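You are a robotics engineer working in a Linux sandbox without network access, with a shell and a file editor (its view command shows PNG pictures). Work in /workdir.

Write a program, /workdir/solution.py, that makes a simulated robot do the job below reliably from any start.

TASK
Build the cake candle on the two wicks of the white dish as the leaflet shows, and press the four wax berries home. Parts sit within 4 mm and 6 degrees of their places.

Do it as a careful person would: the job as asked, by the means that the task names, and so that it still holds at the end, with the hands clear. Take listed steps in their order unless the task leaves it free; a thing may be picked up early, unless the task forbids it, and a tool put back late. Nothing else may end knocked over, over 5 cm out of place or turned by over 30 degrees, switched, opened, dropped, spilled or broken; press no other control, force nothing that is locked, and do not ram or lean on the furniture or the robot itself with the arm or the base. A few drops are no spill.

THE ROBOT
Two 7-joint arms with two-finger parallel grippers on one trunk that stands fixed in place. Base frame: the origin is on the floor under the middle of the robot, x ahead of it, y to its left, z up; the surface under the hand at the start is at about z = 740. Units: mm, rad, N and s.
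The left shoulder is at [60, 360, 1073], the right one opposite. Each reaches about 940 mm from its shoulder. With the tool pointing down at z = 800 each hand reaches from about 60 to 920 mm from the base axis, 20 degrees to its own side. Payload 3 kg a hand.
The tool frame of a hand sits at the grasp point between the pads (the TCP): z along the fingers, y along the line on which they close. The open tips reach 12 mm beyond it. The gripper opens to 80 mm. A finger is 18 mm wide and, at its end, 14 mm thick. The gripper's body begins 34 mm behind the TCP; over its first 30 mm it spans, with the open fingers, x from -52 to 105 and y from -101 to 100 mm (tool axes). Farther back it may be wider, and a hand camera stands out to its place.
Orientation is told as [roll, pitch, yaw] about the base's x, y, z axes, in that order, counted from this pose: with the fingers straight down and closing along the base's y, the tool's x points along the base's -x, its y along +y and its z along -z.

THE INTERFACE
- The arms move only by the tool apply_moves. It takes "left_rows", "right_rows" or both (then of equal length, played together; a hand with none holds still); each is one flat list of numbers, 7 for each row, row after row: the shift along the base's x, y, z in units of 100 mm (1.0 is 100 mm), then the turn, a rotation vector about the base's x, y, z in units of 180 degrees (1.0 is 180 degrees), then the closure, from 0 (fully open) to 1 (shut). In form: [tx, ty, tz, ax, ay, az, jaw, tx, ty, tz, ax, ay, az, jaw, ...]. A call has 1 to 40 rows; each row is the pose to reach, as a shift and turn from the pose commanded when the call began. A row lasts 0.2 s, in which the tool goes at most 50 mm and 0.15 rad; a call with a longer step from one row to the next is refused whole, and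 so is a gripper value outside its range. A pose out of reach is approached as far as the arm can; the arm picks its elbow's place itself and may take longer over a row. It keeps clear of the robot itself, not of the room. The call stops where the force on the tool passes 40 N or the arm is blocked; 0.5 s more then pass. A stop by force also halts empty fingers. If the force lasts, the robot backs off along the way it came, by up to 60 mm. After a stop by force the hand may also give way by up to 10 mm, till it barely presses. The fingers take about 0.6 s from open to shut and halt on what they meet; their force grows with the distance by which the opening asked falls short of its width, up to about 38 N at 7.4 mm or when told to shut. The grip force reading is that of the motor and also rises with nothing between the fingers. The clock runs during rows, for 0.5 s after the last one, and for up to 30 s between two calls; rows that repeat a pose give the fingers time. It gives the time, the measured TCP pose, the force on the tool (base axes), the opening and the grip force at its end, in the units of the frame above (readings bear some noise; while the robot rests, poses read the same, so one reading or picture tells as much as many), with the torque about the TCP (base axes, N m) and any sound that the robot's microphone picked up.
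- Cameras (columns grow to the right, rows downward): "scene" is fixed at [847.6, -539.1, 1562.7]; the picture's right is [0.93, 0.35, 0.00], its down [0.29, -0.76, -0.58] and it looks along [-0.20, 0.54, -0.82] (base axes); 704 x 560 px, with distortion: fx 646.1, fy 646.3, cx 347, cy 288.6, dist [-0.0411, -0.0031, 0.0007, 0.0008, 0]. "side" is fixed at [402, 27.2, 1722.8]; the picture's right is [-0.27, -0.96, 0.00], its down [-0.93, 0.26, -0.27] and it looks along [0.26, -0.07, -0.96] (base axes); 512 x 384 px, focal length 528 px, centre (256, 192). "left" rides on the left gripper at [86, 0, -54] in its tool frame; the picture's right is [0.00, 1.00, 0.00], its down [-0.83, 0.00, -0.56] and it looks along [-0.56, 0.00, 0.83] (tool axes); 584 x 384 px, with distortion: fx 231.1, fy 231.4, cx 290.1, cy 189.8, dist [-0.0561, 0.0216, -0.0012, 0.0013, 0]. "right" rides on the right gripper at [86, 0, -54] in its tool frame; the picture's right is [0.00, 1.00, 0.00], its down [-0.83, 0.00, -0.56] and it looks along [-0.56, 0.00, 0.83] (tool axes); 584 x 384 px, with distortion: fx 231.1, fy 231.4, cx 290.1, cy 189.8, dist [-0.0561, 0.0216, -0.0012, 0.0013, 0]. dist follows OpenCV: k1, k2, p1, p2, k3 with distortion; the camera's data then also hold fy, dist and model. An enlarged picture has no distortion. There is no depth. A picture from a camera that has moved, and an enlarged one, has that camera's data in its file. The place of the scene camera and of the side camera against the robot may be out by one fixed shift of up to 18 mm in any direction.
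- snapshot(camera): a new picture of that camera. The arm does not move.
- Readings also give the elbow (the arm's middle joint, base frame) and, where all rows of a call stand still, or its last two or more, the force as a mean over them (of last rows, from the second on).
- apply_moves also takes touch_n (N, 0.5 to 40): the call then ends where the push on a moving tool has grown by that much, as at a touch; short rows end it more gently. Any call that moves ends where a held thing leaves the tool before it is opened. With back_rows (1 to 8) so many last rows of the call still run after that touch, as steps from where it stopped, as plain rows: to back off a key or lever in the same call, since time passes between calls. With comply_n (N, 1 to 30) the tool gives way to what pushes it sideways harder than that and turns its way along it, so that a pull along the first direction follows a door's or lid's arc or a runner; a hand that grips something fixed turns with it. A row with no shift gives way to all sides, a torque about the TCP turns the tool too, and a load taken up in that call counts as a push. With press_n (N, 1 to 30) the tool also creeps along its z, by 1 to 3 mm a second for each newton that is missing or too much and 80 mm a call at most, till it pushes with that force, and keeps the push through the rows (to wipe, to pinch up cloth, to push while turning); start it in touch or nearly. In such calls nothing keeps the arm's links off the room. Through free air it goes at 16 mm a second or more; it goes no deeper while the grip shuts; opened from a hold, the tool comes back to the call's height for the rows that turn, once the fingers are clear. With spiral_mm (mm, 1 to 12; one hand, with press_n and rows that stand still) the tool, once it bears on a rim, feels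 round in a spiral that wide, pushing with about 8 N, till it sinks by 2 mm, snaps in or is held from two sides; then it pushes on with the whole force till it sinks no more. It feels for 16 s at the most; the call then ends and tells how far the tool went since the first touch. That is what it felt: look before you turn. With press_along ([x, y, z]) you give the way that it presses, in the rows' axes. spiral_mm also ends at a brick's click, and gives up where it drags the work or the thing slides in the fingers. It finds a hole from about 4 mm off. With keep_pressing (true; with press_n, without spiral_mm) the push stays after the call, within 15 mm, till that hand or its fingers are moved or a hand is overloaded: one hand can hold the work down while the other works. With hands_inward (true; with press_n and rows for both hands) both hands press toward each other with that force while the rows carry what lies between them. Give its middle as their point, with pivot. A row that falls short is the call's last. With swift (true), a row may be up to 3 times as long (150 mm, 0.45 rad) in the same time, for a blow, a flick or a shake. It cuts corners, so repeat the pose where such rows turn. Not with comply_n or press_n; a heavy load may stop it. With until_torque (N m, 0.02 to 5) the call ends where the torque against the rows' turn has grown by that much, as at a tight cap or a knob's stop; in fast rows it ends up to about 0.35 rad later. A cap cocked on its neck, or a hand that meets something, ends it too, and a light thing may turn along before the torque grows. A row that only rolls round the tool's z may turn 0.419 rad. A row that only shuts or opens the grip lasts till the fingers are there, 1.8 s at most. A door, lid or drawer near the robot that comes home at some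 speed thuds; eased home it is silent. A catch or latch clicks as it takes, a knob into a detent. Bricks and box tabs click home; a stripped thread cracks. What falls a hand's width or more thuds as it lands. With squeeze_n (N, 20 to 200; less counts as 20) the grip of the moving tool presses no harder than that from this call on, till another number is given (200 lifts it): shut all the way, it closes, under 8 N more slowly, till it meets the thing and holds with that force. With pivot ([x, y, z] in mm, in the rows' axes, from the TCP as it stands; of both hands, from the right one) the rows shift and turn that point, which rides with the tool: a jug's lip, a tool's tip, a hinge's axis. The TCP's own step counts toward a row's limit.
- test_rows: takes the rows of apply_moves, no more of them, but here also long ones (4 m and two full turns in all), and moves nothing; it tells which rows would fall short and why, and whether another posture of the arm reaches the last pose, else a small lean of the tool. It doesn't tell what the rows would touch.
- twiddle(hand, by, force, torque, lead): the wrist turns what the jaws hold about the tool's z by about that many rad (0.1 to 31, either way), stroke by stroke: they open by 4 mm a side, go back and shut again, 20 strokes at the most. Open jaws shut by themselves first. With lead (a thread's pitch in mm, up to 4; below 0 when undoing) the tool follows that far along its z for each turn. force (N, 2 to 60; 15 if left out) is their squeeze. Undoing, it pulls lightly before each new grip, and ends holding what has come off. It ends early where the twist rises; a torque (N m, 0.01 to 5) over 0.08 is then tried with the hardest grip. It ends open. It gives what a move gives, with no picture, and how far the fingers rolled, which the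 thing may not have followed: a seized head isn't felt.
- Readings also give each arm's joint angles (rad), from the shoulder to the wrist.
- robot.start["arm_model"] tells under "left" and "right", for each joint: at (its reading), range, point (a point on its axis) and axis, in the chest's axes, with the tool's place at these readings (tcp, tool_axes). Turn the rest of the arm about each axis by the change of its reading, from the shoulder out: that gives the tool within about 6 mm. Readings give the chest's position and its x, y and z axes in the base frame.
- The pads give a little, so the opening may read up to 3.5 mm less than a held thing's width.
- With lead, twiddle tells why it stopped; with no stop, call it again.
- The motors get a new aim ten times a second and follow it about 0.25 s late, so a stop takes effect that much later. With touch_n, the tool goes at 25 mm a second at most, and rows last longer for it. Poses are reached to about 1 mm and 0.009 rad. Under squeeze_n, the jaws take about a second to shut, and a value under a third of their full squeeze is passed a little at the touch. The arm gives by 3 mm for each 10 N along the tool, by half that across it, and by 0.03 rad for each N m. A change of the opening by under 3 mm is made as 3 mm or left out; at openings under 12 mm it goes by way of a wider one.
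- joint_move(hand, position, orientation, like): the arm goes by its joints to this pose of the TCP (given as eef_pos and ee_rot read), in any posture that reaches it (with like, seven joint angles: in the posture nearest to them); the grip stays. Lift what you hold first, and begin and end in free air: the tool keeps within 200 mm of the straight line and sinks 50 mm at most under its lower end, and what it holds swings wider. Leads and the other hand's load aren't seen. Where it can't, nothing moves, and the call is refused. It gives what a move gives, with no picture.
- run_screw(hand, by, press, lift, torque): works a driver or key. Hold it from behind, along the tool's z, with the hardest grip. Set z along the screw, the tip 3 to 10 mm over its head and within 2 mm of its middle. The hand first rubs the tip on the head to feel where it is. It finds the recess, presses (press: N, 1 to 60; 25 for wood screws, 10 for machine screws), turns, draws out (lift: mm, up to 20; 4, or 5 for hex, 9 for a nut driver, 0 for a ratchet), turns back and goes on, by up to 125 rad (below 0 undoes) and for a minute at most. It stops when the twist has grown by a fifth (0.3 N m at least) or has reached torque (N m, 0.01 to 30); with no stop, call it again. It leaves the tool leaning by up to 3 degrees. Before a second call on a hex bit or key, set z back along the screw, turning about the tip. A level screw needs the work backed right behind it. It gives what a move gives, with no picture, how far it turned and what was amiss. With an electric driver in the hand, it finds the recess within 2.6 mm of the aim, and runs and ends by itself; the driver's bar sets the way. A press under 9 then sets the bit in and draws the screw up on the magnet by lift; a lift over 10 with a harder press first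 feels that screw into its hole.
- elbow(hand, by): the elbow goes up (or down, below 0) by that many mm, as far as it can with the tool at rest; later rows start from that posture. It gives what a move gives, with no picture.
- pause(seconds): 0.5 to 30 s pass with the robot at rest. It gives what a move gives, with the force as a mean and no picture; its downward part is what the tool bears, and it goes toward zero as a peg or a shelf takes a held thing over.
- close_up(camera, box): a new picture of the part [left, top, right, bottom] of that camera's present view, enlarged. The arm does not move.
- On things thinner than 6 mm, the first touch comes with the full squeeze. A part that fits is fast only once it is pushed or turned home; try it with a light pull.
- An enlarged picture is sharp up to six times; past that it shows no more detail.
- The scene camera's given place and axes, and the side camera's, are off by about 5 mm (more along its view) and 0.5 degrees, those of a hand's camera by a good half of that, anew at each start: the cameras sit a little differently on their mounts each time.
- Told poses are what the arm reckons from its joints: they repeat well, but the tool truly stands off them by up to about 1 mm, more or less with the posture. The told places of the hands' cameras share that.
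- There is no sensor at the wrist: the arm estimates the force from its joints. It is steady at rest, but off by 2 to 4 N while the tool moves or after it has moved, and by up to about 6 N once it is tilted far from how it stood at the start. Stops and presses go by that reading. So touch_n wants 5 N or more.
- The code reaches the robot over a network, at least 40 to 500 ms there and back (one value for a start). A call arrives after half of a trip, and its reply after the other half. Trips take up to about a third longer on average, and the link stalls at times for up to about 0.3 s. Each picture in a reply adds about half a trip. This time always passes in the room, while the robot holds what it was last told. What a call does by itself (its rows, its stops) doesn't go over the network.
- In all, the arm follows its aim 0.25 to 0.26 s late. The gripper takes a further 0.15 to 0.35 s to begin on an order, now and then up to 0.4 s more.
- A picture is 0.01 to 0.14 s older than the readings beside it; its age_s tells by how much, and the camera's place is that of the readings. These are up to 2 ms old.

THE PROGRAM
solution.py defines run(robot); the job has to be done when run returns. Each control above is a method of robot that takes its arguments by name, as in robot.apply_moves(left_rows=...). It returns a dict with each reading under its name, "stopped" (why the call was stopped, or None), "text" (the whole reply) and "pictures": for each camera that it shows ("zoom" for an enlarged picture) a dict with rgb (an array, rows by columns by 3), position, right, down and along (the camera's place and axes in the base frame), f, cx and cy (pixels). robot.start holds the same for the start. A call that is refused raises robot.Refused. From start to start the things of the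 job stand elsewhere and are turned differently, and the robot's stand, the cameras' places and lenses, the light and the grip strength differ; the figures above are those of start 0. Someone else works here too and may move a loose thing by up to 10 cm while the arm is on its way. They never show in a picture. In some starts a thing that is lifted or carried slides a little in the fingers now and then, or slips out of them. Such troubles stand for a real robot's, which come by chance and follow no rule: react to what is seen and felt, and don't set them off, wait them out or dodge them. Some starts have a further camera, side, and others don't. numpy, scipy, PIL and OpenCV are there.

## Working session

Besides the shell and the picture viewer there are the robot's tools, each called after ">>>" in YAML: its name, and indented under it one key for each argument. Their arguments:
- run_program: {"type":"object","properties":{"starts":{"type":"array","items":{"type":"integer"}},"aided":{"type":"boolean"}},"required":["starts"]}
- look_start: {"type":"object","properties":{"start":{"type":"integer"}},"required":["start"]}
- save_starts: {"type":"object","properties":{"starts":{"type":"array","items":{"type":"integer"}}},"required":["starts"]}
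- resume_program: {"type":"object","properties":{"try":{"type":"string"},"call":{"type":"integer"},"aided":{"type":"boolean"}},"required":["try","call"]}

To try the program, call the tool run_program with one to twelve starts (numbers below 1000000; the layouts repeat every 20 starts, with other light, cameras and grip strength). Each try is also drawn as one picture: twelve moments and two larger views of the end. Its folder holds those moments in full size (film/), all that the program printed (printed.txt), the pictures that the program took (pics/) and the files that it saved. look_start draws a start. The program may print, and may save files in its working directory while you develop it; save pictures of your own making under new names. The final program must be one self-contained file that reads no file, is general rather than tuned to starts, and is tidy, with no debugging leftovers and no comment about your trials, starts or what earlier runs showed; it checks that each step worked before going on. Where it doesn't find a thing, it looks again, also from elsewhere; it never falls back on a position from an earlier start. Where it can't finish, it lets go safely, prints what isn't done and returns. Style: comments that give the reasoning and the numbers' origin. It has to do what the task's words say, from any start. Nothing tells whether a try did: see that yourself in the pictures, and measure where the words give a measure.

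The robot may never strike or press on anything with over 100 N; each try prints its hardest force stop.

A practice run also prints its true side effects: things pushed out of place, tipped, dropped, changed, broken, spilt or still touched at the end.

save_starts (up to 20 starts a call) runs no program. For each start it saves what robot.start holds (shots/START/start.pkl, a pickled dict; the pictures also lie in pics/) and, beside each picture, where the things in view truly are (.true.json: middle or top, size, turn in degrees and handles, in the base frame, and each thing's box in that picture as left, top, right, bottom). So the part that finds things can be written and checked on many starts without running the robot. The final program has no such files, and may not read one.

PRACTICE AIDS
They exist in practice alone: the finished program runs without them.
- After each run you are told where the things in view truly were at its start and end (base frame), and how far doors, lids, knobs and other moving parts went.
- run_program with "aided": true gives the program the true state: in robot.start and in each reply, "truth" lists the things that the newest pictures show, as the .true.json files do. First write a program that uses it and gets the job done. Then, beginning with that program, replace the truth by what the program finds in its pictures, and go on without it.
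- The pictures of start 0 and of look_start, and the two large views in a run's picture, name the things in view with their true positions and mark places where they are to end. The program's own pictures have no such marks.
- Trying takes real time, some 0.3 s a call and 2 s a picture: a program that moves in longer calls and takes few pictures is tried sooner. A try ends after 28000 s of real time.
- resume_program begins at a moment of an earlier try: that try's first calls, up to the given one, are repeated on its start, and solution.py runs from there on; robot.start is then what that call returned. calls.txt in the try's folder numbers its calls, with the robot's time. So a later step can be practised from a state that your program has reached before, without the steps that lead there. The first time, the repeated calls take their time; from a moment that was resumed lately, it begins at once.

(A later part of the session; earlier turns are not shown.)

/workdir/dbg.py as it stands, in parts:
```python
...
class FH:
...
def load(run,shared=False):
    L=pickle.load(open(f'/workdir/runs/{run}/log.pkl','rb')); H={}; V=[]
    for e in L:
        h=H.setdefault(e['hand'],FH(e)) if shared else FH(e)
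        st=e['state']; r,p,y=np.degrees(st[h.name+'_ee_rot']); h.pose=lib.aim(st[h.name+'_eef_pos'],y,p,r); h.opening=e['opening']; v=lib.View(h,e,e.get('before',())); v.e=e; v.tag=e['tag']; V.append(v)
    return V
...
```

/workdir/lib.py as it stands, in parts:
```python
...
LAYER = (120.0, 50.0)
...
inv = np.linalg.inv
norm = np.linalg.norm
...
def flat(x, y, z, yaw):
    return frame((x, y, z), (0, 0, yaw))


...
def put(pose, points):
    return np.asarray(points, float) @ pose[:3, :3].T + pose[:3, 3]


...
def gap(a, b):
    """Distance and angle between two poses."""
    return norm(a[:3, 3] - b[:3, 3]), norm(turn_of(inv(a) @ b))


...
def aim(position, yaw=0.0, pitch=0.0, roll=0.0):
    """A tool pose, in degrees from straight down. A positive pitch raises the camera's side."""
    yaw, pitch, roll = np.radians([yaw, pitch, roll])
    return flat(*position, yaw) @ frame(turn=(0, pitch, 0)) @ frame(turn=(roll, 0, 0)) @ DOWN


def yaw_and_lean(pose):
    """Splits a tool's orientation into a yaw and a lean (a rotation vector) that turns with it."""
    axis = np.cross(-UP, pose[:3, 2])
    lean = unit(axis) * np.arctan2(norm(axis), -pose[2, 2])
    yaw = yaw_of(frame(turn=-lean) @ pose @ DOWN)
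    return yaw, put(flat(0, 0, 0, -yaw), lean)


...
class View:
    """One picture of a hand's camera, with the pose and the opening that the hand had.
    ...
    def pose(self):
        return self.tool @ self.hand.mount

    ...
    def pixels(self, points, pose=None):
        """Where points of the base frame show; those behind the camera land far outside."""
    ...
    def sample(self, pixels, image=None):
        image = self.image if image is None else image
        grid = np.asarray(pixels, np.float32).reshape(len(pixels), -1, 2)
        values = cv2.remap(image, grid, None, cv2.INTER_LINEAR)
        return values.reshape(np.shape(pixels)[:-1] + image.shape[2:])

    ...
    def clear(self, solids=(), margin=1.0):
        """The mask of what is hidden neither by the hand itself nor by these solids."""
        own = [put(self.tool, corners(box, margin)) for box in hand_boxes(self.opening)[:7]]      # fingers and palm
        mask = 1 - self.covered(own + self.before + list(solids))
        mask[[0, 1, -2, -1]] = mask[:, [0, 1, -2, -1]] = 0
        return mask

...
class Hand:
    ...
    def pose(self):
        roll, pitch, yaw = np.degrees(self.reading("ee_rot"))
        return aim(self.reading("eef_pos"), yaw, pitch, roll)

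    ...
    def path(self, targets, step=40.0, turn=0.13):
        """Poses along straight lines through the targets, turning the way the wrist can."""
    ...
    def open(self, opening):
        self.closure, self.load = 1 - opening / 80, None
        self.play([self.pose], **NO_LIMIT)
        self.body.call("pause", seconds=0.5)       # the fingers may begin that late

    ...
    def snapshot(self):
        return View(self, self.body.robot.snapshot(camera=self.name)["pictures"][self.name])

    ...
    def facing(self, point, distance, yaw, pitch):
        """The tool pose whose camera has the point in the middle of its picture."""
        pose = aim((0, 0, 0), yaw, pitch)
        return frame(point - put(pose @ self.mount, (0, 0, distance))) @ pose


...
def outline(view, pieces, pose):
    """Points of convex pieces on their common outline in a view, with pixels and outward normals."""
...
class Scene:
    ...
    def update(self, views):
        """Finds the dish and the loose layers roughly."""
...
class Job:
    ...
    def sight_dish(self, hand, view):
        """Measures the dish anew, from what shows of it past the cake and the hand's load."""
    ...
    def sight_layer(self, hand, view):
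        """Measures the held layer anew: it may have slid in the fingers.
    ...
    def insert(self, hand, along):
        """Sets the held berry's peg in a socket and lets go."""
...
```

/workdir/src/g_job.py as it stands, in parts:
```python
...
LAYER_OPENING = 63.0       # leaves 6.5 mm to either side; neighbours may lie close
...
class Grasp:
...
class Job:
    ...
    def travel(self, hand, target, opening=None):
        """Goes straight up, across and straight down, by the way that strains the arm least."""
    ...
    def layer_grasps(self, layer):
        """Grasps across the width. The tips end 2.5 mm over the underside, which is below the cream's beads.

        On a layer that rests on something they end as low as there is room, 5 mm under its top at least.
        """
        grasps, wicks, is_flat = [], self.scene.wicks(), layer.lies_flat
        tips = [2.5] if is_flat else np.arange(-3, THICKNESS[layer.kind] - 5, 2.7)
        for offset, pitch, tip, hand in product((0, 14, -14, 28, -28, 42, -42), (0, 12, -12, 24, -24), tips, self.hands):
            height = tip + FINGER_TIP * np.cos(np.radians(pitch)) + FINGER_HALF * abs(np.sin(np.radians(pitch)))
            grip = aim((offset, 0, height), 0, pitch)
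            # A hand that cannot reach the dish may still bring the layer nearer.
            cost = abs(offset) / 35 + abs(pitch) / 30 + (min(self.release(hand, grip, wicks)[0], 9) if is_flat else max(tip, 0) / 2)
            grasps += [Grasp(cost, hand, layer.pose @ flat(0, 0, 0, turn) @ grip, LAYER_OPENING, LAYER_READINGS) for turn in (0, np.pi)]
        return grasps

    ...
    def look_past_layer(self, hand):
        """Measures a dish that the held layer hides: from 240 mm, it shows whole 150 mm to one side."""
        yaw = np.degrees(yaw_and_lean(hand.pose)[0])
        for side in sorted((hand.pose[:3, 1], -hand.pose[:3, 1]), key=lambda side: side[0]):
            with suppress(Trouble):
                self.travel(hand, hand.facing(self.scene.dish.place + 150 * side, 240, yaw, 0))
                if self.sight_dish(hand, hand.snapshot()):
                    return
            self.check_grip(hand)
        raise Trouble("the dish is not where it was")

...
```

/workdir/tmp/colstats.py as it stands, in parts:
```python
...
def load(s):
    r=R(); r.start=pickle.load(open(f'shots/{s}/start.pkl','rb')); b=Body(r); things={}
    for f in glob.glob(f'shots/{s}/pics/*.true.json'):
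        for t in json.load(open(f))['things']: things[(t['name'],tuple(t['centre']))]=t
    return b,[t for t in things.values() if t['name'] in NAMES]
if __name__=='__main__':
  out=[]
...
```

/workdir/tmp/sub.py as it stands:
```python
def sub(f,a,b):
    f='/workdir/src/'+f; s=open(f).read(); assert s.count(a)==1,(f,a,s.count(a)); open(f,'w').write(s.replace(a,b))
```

View /workdir/tmp/s.png

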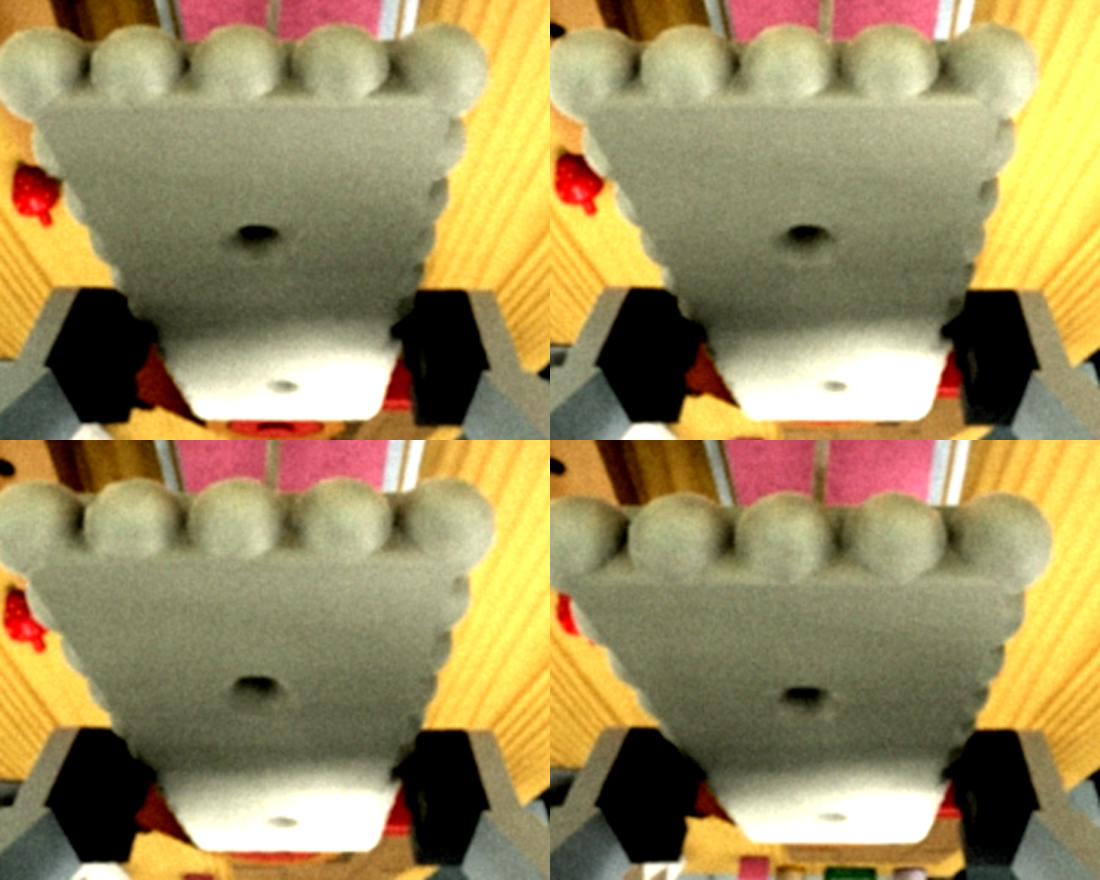

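```bash
cd /workdir; cat > tmp/misses.py <<'E'
import glob,re,sys,numpy as np
from collections import Counter
tot=Counter(); bad=Counter()
for f in sorted(sum([glob.glob(f'runs/{p}*/notes.txt') for p in sys.argv[1:]],[])):
    run=f.split('/')[1]; seq=None
    def flush():
        if seq and seq['t']:
            key=(seq['kind']); tot[key]+=1
            if seq['t'][0][0]>8:
                bad[key]+=1; print(run,seq['c'],seq['kind'],seq['hand'],'pitch',seq['pitch'],'n',len(seq['t']),'last',seq['t'][-1],'first held',seq['held'][0],'holes',seq['holes'][:2])
    for l in open(f):
        w=l.split()
        if w[2]=='measure': kind=w[3]
        if w[2]=='grasp': pitch=re.findall(r'\[([^\]]*)\]',l)[1].split()[1]
        if w[2]=='>>':
            flush(); seq=dict(kind=kind,hand=w[4],pitch=pitch,t=[],held=[],holes=[],c=w[1]) if w[3]=='thread' else None
        if seq:
            if w[2]=='thread': seq['t'].append((float(w[4]),re.findall(r'\[([^\]]*)\]',l)[1],w[-1]))
            if w[2]=='held': seq['held'].append(' '.join(w[3:]))
            if w[2]=='hole': seq['holes'].append(w[-1])
    flush()
print(tot,bad)
E
python tmp/misses.py 059 067 071 074
```

```text
059_start134 c39 brown left pitch 12.0 n 4 last (-0.43, '0.80 1.39', '0') first held [-0.64 0.18 -2.84] [-0.06 4.86 -0.00] 0.86 holes ['16.1', '29.8']
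059_start134 c277 yellow left pitch 12.0 n 2 last (3.47, '1.60 0.00', '0') first held [-0.02 -0.10 0.25] [0.03 0.12 0.00] 0.88 holes ['21.3', '21.2']
059_start136 c62 cream right pitch 0.00 n 3 last (0.03, '-1.60 0.00', '3.14') first held [1.37 -0.23 0.11] [-0.01 -0.15 -0.75] 0.73 holes ['18.5', '19.1']
059_start136 c198 yellow right pitch 24.0 n 10 last (1.48, '0.00 2.90', '0') first held [0.96 0.33 -0.27] [-0.03 0.97 -0.08] 0.92 holes ['28.7', '30.8']
059_start139 c95 pink right pitch 0.00 n 6 last (-0.17, '-0.80 1.39', '0') first held [-0.19 -0.23 0.38] [-0.02 -0.53 -0.31] 0.98 holes ['18.4', '19.6']
059_start140 c147 yellow right pitch 0.00 n 3 last (-0.31, '-1.60 0.00', '0') first held [-4.03 -0.33 -0.14] [0.02 -1.27 -0.09] 0.87 holes []
059_start143 c152 yellow right pitch 12.0 n 6 last (1.16, '-0.80 1.39', '3.14') first held [0.06 -0.18 0.37] [0.02 0.26 0.28] 0.81 holes ['17.8', '17.9']
067_start246 c49 brown left pitch 12.0 n 2 last (-0.62, '1.60 0.00', '3.14') first held [-0.21 0.06 -0.11] [-0.04 -0.17 -0.09] 0.90 holes ['24.4', '24.7']
067_start336 c199 yellow right pitch 24.0 n 4 last (1.06, '0.80 1.39', '0') first held [0.70 0.22 0.03] [-0.04 1.25 -0.18] 0.96 holes ['26.6', '29.0']
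071_start145 c185 yellow left pitch 0.00 n 2 last (0.19, '1.60 0.00', '3.14') first held [0.16 -0.19 -0.14] [0.20 -0.17 -0.17] 1.00 holes []
071_start146 c72 brown left pitch 12.0 n 2 last (0.29, '1.60 0.00', '3.14') first held [0.46 -0.02 -0.14] [-0.03 0.00 0.26] 0.88 holes ['19.9', '19.8']
071_start146 c200 yellow right pitch 0.00 n 6 last (1.08, '-0.80 1.39', '3.14') first held [-0.33 0.08 0.59] [-0.01 -0.06 -0.01] 1.00 holes ['20.8', '20.1']
071_start148 c154 yellow left pitch 12.0 n 2 last (1.94, '1.60 0.00', '0') first held [-0.97 -0.15 -3.33] [0.02 4.39 -0.09] 0.85 holes ['13.8', '15.9']
071_start154 c36 brown left pitch 12.0 n 8 last (0.5, '2.51 1.45', '0') first held [-0.27 0.22 -0.61] [0.07 0.09 0.09] 0.96 holes ['24.9', '25.1']
071_start154 c259 yellow left pitch 12.0 n 4 last (1.4, '0.80 1.39', '0') first held [0.02 -0.25 0.10] [0.00 0.14 -0.13] 0.90 holes ['21.6', '21.4']
074_start156 c159 yellow right pitch 24.0 n 4 last (1.12, '0.80 1.39', '0') first held [0.71 -0.24 -0.39] [0.10 1.15 0.13] 0.85 holes ['26.2', '30.6']
074_start158 c150 cream left pitch 0.00 n 4 last (0.18, '0.80 1.39', '0') first held [0.20 -0.03 0.12] [0.16 -0.36 -0.40] 0.86 holes ['15.9', '15.5']
074_start158 c253 cream right pitch 24.0 n 3 last (0.58, '-1.60 0.00', '0') first held [-0.12 0.27 -1.87] [0.01 -1.56 0.12] 0.91 holes ['18.0', '18.9']
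074_start159 c36 brown left pitch 12.0 n 4 last (-0.48, '0.80 1.39', '0') first held [0.21 0.06 -0.30] [0.07 0.35 0.00] 0.98 holes ['21.8', '22.1']
074_start159 c146 pink right pitch 0.00 n 6 last (0.97, '-0.80 1.39', '0') first held [0.09 -0.48 -0.22] [0.06 -0.40 -0.37] 0.95 holes ['18.8', '18.5']
074_start162 c37 brown left pitch 24.0 n 2 last (0.7, '1.60 0.00', '0') first held [0.69 -0.32 -0.25] [0.06 0.03 0.38] 0.74 holes []
074_start163 c172 yellow right pitch -12.0 n 2 last (0.7, '1.60 0.00', '0') first held [2.47 -0.19 0.33] [-0.17 0.13 0.46] 0.65 holes []
074_start167 c118 cream right pitch -12.0 n 4 last (51.3, '0.80 1.39', '0') first held [-6.09 0.21 2.72] [0.31 2.20 0.15] 0.72 holes ['11.0', '10.2']
Counter({'cream': 83, 'brown': 42, 'pink': 41, 'yellow': 41, 'green': 41}) Counter({'yellow': 11, 'brown': 6, 'cream': 4, 'pink': 2})
```

```bash
cd /workdir; cat > tmp/wickset.py <<'E'
import glob,re,sys,pickle; sys.path.insert(0,'/workdir')
from lib import *
import lib,dbg
out=[]
for f in sorted(sum([glob.glob(f'runs/{p}*/notes.txt') for p in sys.argv[2:]],[])):
    run=f.split('/')[1]; L=None; seq=None; seqs=[]
    for l in open(f):
        w=l.split()
        if w[2]=='>>':
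            seq=dict(run=run,c=int(w[1][1:]),hand=w[4],views=[],t=[]) if w[3]=='thread' else None
            if seq: seqs.append(seq)
        if seq:
            if w[2]=='held' and not seq['t']: seq['views'].append(int(w[0]))
            if w[2]=='thread': seq['t'].append((float(w[4]),np.array(re.findall(r'\[([^\]]*)\]',l)[1].split(),float)))
    L=pickle.load(open(f'runs/{run}/log.pkl','rb'))
    for s in seqs:
        if not s['t']: continue
        job=pickle.load(open(f'runs/{run}/state_{s["c"]}.pkl','rb')); hand=job.hands[s['hand']=='right']
        try:
            for i in s['views']:
                job.body.state=L[i]['state']; v=View(hand,L[i]); job.sight_layer(hand,v); ok=job.sight_dish(hand,v)
        except Trouble: continue
        s.update(job=job,entry=L[i],ok=ok); out.append(s)
pickle.dump(out,open(sys.argv[1],'wb')); print(len(out))
E
(timeout 560 python tmp/wickset.py tmp/wick0.pkl 059 067 & timeout 560 python tmp/wickset.py tmp/wick1.pkl 071 074; wait); ls -la tmp/wick?.pkl
```

```text
115
-rw-r--r-- 1 agent agent 971013773 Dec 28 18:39 tmp/wick0.pkl
-rw-r--r-- 1 agent agent 767699804 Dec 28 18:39 tmp/wick1.pklbash: 16104 Killed                     timeout 560 python tmp/wickset.py tmp/wick1.pkl 071 074
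```

```bash
cd /workdir; rm tmp/wick?.pkl; python - <<'E'
s=open('tmp/wickset.py').read()
s=s.replace("s.update(job=job,entry=L[i],ok=ok); out.append(s)","s.update(entry=dict(L[i],before=()),ok=ok,dish=job.scene.dish.pose,load=(hand.load.kind,hand.load.pose),stacked=job.scene.stacked); out.append(s)")
open('tmp/wickset.py','w').write(s)
E
(timeout 560 python tmp/wickset.py tmp/wick0.pkl 059 067 & timeout 560 python tmp/wickset.py tmp/wick1.pkl 071 074; wait); ls -la tmp/wick?.pkl
cat > tmp/wickview.py <<'E'
import sys,pickle; sys.path.insert(0,'/workdir')
from lib import *
import dbg
S=pickle.load(open('tmp/wick0.pkl','rb'))+pickle.load(open('tmp/wick1.pkl','rb'))
def view(s):
    e=s['entry']; h=dbg.FH(e); st=e['state']; r,p,y=np.degrees(st[h.name+'_ee_rot']); h.pose=aim(st[h.name+'_eef_pos'],y,p,r); return View(h,e)
if __name__=='__main__':
    miss=[s for s in S if s['t'][0][0]>8]; hit=[s for s in S if s['t'][0][0]<=8][::9]
    tiles=[]
    for s in miss[:24]+hit[:24]:
        v=view(s); d=s['dish']; along=np.copysign(30,put(inv(d),v.eye)[0])
        pts=put(d,[[(along,y,z) for y in np.arange(-8,8.01,0.2)] for z in np.arange(100,8,-0.4)])
        im=v.sample(v.pixels(pts)).clip(0,255).astype(np.uint8).copy(); im[::6,40]=(0,0,255)
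        a=s['t'][-1][1]; im=np.vstack([im,np.zeros((28,81,3),np.uint8)])
        cv2.putText(im,f"{a[0]:.1f},{a[1]:.1f}",(0,242),0,.4,(255,255,0),1); cv2.putText(im,s['run'][9:]+' '+s['hand'][0],(0,255),0,.4,(255,255,0),1); tiles.append(im)
    while len(tiles)%16: tiles.append(tiles[0]*0)
    cv2.imwrite('tmp/s.png',np.vstack([np.hstack(tiles[k:k+16]) for k in range(0,len(tiles),16)])[:,:,::-1])
E
python tmp/wickview.py
```

```text
115
133
-rw-r--r-- 1 agent agent 77634478 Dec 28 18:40 tmp/wick0.pkl
-rw-r--r-- 1 agent agent 89785599 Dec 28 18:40 tmp/wick1.pkl
```

View /workdir/tmp/s.png

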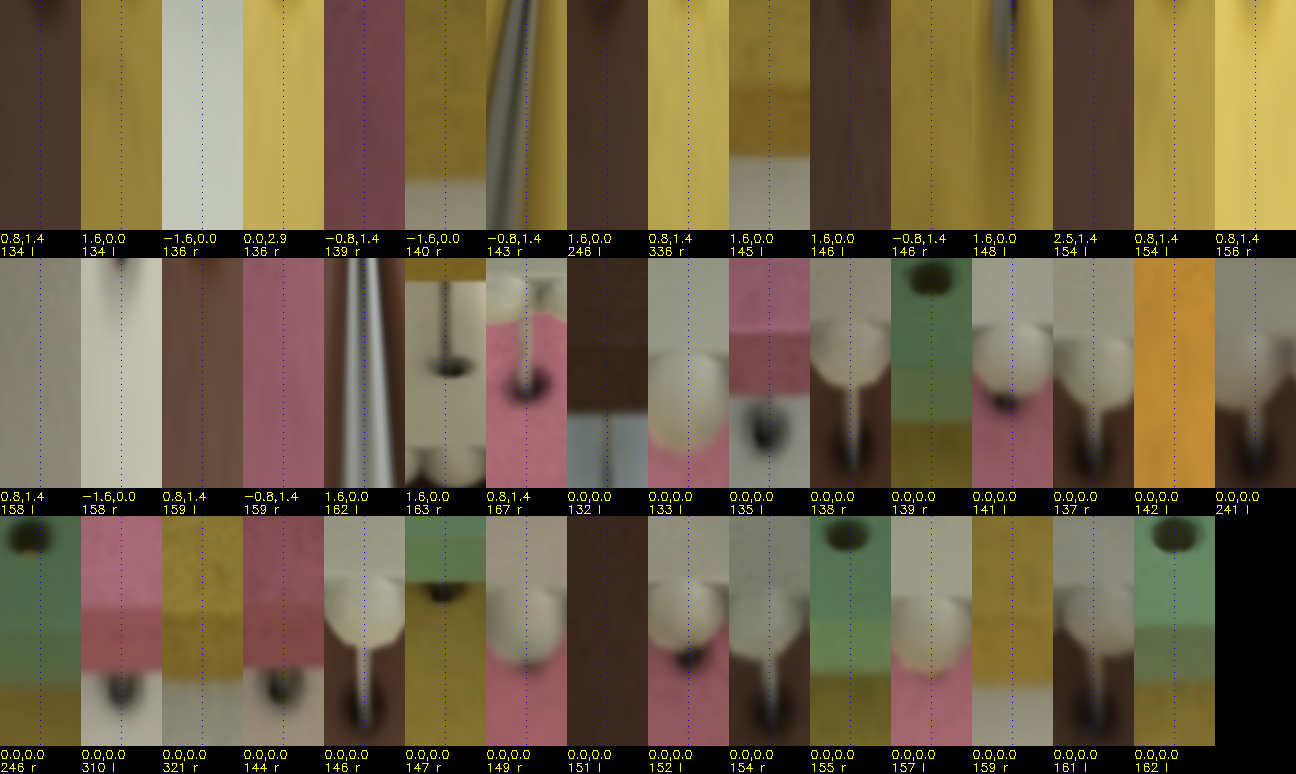

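```bash
cd /workdir; cat > tmp/wickstat.py <<'E'
import sys; sys.path.insert(0,'/workdir/tmp')
from wickview import *
from collections import defaultdict
T=defaultdict(lambda:[0,0,0])
for s in S:
    v=view(s); kind,pose=s['load']; eye=put(inv(v.tool@pose),v.eye)
    d=s['dish']; hidden=[put(v.tool@pose,x) for x in SHAPES[kind]]
    pts,pix,_=outline(v,SHAPES['dish'],d); cl=v.clear(hidden); vis=v.sample(pix,cl.astype(np.float32))>0.5
    key=(int(abs(eye[0])//10*10),s['ok']); T[key][0]+=1; T[key][1]+=s['t'][0][0]>8; T[key][2]+=vis.mean()
for k in sorted(T): print(k,T[k][:2],round(T[k][2]/T[k][0],2))
E
python tmp/wickstat.py; grep -A22 'c36 >> thread' runs/071_start154/notes.txt | cut -c1-120; grep -A12 'c146 >> thread' runs/074_start159/notes.txt | cut -c1-120;  grep ' dish \[' runs/074_start159/notes.txt | cut -c1-100 | awk '{printf "%s %s %s | ",$2,$4,$5}'
```

```text
(10, False) [4, 4] 0.0
(20, False) [2, 2] 0.0
(30, False) [2, 2] 0.11
(40, False) [8, 6] 0.13
(50, False) [4, 4] 0.06
(50, True) [1, 0] 0.29
(60, False) [1, 1] 0.07
(60, True) [4, 0] 0.32
(70, True) [27, 1] 0.37
(80, True) [161, 2] 0.47
(90, True) [32, 0] 0.46
(100, True) [1, 0] 0.51
(140, True) [1, 1] 1.0
12 c36 >> thread left
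13 c40 hole [-0.40 0.36 0.00] 24.9
13 c40 hole [-0.15 0.13 0.00] 25.1
13 c40 held [-0.27 0.22 -0.61] [0.07 0.09 0.09] 0.96
13 c40 dish [633.8 35.5 740.0] [0.00 0.00] 0.00
14 c44 dish [636.4 35.7 739.6] [2.64 0.00] 1.00
14 c53 thread 39 44.2 [0.10 0.50 -1.90] [0 0] 0
15 c55 hole [-0.34 0.10 0.00] 25.1
15 c55 hole [0.07 0.12 0.00] 24.8
15 c55 held [0.00 -0.01 0.04] [-0.00 -0.15 -0.01] 0.98
15 c55 dish [636.4 35.7 739.6] [0.00 0.00] 0.00
16 c59 dish [636.9 34.4 739.4] [1.41 0.00] 1.00
16 c65 thread 39 45.2 [-1.90 -0.40 -2.00] [1.60 0.00] 0
17 c67 hole [-0.41 0.11 0.00] 25.2
17 c67 hole [0.19 0.07 0.00] 24.6
17 c67 held [0.09 -0.00 0.11] [0.04 -0.37 0.03] 0.95
17 c67 dish [636.9 34.4 739.4] [0.00 0.00] 0.00
18 c71 dish [636.2 34.0 739.1] [0.79 0.00] 0.99
18 c76 thread 39 45.9 [-0.50 1.20 1.00] [-1.60 0.00] 0
19 c78 hole [-0.27 0.10 0.00] 24.2
19 c78 hole [0.00 0.10 0.00] 24.0
19 c78 held [-0.03 0.02 0.00] [0.00 0.02 -0.05] 0.98
19 c78 dish [636.2 34.0 739.1] [0.00 0.00] 0.00
25 c146 >> thread right
26 c150 hole [-0.14 0.27 0.00] 18.8
26 c150 hole [-0.25 -0.01 0.00] 18.5
26 c150 held [0.09 -0.48 -0.22] [0.06 -0.40 -0.37] 0.95
26 c150 dish [646.9 7.26 739.6] [0.23 0.01] 0.08
27 c154 dish [648.9 8.03 739.6] [1.99 0.00] 1.00
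27 c163 thread 15 46.6 [-1.40 0.40 -0.80] [0 0] 0
28 c165 hole [-0.31 0.09 0.00] 18.4
28 c165 hole [-0.02 0.04 0.00] 18.2
28 c165 held [0.00 -0.01 -0.01] [0.01 -0.01 -0.00] 0.94
28 c165 dish [648.4 8.12 739.6] [0.55 0.02] 0.17
29 c169 dish [648.7 8.32 739.6] [0.35 0.00] 1.00
29 c176 thread 15 46.9 [-0.70 0.50 -2.40] [1.60 0.00] 0
c40 [645.9 7.10 | c44 [648.2 6.61 | c52 [648.2 6.61 | c56 [648.1 5.81 | c70 [648.1 5.81 | c74 [647.7 5.54 | c85 [647.7 5.54 | c89 [648.2 5.44 | c121 [647.1 7.22 | c150 [646.9 7.26 | c154 [648.9 8.03 | c165 [648.4 8.12 | c169 [648.7 8.32 | c178 [648.1 8.44 | c182 [649.2 8.71 | c190 [648.5 8.84 | c194 [649.1 8.34 | c204 [648.5 8.45 | c208 [649.3 8.04 | c217 [648.6 8.18 | c221 [648.9 8.06 | c252 [647.0 7.30 | c280 [646.5 7.87 | c300 [646.5 7.29 | 
```

```bash
cd /workdir; cat > tmp/wickstat2.py <<'E'
import glob,re,sys,json,pickle; sys.path.insert(0,'/workdir')
from lib import *
def truth(start):
    for f in glob.glob(f'shots/{start%20}/pics/*.true.json')+glob.glob(f'shots/{200+start%20}/pics/*.true.json'):
        d=json.load(open(f)); d=d if isinstance(d,list) else d.get('things',d)
        for t in d:
            if 'dish' in t['name']: return np.array(t['middle'][:2])
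vis=[]
for f in sorted(sum([glob.glob(f'runs/{p}*/notes.txt') for p in ('059','067','071','074')],[])):
    run=f.split('/')[1]; T=truth(int(run.split('start')[1])); seq=None; seqs=[]
    for l in open(f):
        w=l.split()
        if w[2]=='>>':
            seq=dict(c=w[1],hand=w[4],d=[],t=[]) if w[3]=='thread' else None
            if seq: seqs.append(seq)
        if seq:
            if w[2]=='dish': seq['d'].append((np.array(re.findall(r'\[([^\]]*)\]',l)[0].split(),float)[:2],float(w[-1]),len(seq['t'])))
            if w[2]=='thread': seq['t'].append((float(w[4]),np.array(re.findall(r'\[([^\]]*)\]',l)[1].split(),float)))
    for s in seqs:
        if not s['t']: continue
        if s['d'][0][1]<0.55:
            job=pickle.load(open(f'runs/{run}/state_{s["c"][1:]}.pkl','rb')); D=job.scene.dish.pose
            past=[d[0] for d in s['d'] if d[1]>0.55]; ok=past[-1]+D[:2,:2]@s['t'][-1][1]
            print(run,s['hand'][0],job.scene.stacked,'prior',(D[:2,3]-T).round(1),'past',(np.mean(past,0)-T).round(1),'worked',(ok-T).round(1),'| prior-worked %.1f past-worked %.1f'%(norm(D[:2,3]-ok),norm(past[0]-ok)))
        else: vis.append([d[0] for d in s['d'] if d[2]==0][-1]-T)
print(np.mean(vis,0),np.std(vis,0))
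E
timeout 500 python tmp/wickstat2.py
```

```text
Traceback (most recent call last):
  File "/workdir/tmp/wickstat2.py", line 10, in <module>
    run=f.split('/')[1]; T=truth(int(run.split('start')[1])); seq=None; seqs=[]
                           ~~~~~^^^^^^^^^^^^^^^^^^^^^^^^^^^^
  File "/workdir/tmp/wickstat2.py", line 7, in truth
    if 'dish' in t['name']: return np.array(t['middle'][:2])
                                            ~^^^^^^^^^^
KeyError: 'middle'
```

```bash
cd /workdir; python -c "
import json,glob
d=json.load(open(glob.glob('shots/3/pics/*.true.json')[0])); d=d if isinstance(d,list) else d.get('things',d); print([t for t in d if 'dish' in t['name']])"; sed -i "s/t\['middle'\]/[v for k,v in t.items() if 'middle' in k or 'centre' in k or k=='position'][0]/" tmp/wickstat2.py; timeout 500 python tmp/wickstat2.py
```

```text
[{'name': 'wicked cake dish', 'centre': [604.0, 75.0, 787.0], 'size': [162.0, 88.0, 95.0], 'yaw': -92.0, 'tilt': 0, 'foot_top_z': [740.0, 835.0], 'box': [192, 175, 244, 254]}]
059_start134 l 0 prior [-0.5 -0.4] past [ 1.4 -2. ] worked [ 0.6 -0.8] | prior-worked 1.2 past-worked 2.2
059_start134 l 4 prior [ 0.  -0.2] past [ 2.2 -1.8] worked [ 2.4 -0.5] | prior-worked 2.4 past-worked 1.1
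059_start136 r 1 prior [-0.8 -0.3] past [-1.2  2.5] worked [0.3 2.3] | prior-worked 2.8 past-worked 1.5
059_start136 r 4 prior [-0.9  1.3] past [-0.5  4.2] worked [-0.6  1.3] | prior-worked 0.2 past-worked 4.0
059_start139 l 0 prior [-0.3  0.3] past [ 0.8 -0.1] worked [ 0.8 -0.1] | prior-worked 1.2 past-worked 0.0
059_start139 r 2 prior [0.2 0.8] past [2.8 1.4] worked [1.1 1.1] | prior-worked 1.0 past-worked 2.0
059_start143 r 4 prior [-0.3  1.2] past [2.  1.9] worked [0.1 0.2] | prior-worked 1.1 past-worked 3.0
067_start137 r 5 prior [0.  0.3] past [1.9 1.2] worked [1.9 1.2] | prior-worked 2.1 past-worked 0.0
067_start246 l 0 prior [-0.4 -0.5] past [ 1.7 -1.5] worked [1.5 0.1] | prior-worked 2.0 past-worked 1.6
067_start336 r 4 prior [-0.4 -0.7] past [0.3 3.4] worked [-0.4  2.6] | prior-worked 3.2 past-worked 1.3
071_start146 l 0 prior [-0.4  0.9] past [ 1.7 -0.3] worked [1.6 1.7] | prior-worked 2.2 past-worked 2.5
071_start146 r 4 prior [0.8 1.6] past [3.4 1.7] worked [2.  0.9] | prior-worked 1.4 past-worked 1.6
071_start148 l 4 prior [1.1 0.9] past [ 2.5 -0.6] worked [2.3 0.9] | prior-worked 1.2 past-worked 1.4
071_start154 l 0 prior [-1.2  0.5] past [ 1.5 -1. ] worked [0.5 1.2] | prior-worked 1.9 past-worked 1.0
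071_start154 l 4 prior [-0.6 -0. ] past [ 1.8 -1.6] worked [ 0. -1.] | prior-worked 1.2 past-worked 2.0
074_start156 r 4 prior [-0.9 -0.2] past [-0.1  2.9] worked [-1.2  1.2] | prior-worked 1.5 past-worked 2.0
074_start158 l 1 prior [-0.7  0.7] past [2.  0.3] worked [0.8 0.7] | prior-worked 1.6 past-worked 1.0
074_start158 r 3 prior [0.4 1.1] past [2.  1.4] worked [ 1.9 -0.3] | prior-worked 2.0 past-worked 1.8
074_start159 l 0 prior [-0.1  0.1] past [ 2.1 -1.1] worked [ 1.  -0.5] | prior-worked 1.2 past-worked 1.2
074_start159 r 2 prior [1.1 0.2] past [3.  1.3] worked [1.4 0.5] | prior-worked 0.4 past-worked 1.6
074_start162 l 0 prior [-0.8 -0.2] past [ 1.7 -1.1] worked [1.8 0.3] | prior-worked 2.6 past-worked 1.2
[0.08370044 0.02907489] [0.69614955 0.7078456 ]
```

```bash
cd /workdir; python - <<'E'
import sys; sys.path.insert(0,'tmp')
from sub import sub
sub('g_job.py','''        """Measures a dish that the held layer hides: from 240 mm, it shows whole 150 mm to one side."""
        yaw = np.degrees(yaw_and_lean(hand.pose)[0])
        for side in sorted((hand.pose[:3, 1], -hand.pose[:3, 1]), key=lambda side: side[0]):
            with suppress(Trouble):
                self.travel(hand, hand.facing(self.scene.dish.place + 150 * side, 240, yaw, 0))
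                if self.sight_dish(hand, hand.snapshot()):
                    return
''','''        """Checks on a dish that the held layer hides: from 240 mm, it shows whole 150 mm to one side.

        Seen so aslant it seems up to 4 mm farther off than it is, so only a larger change counts.
        """
        dish, yaw = self.scene.dish, np.degrees(yaw_and_lean(hand.pose)[0])
        known = dish.pose
        for side in sorted((hand.pose[:3, 1], -hand.pose[:3, 1]), key=lambda side: side[0]):
            with suppress(Trouble):
                self.travel(hand, hand.facing(dish.place + 150 * side, 240, yaw, 0))
                if self.sight_dish(hand, hand.snapshot()):
                    if np.all(np.less(gap(known, dish.pose), (5, 0.04))):
                        dish.pose = known
                    return
''')
sub('g_job.py','''            grasps += [Grasp(cost, hand, layer.pose @ flat(0, 0, 0, turn) @ grip, LAYER_OPENING''','''            cost += 0.6 * ((grip @ hand.mount)[0, 3] > -LAYER[0] / 2)       # right under the camera, it would hide the dish
            grasps += [Grasp(cost, hand, layer.pose @ flat(0, 0, 0, turn) @ grip, LAYER_OPENING''')
E
./build.sh; cp tmp/full.py solution.py
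```

```text
(no output)
```

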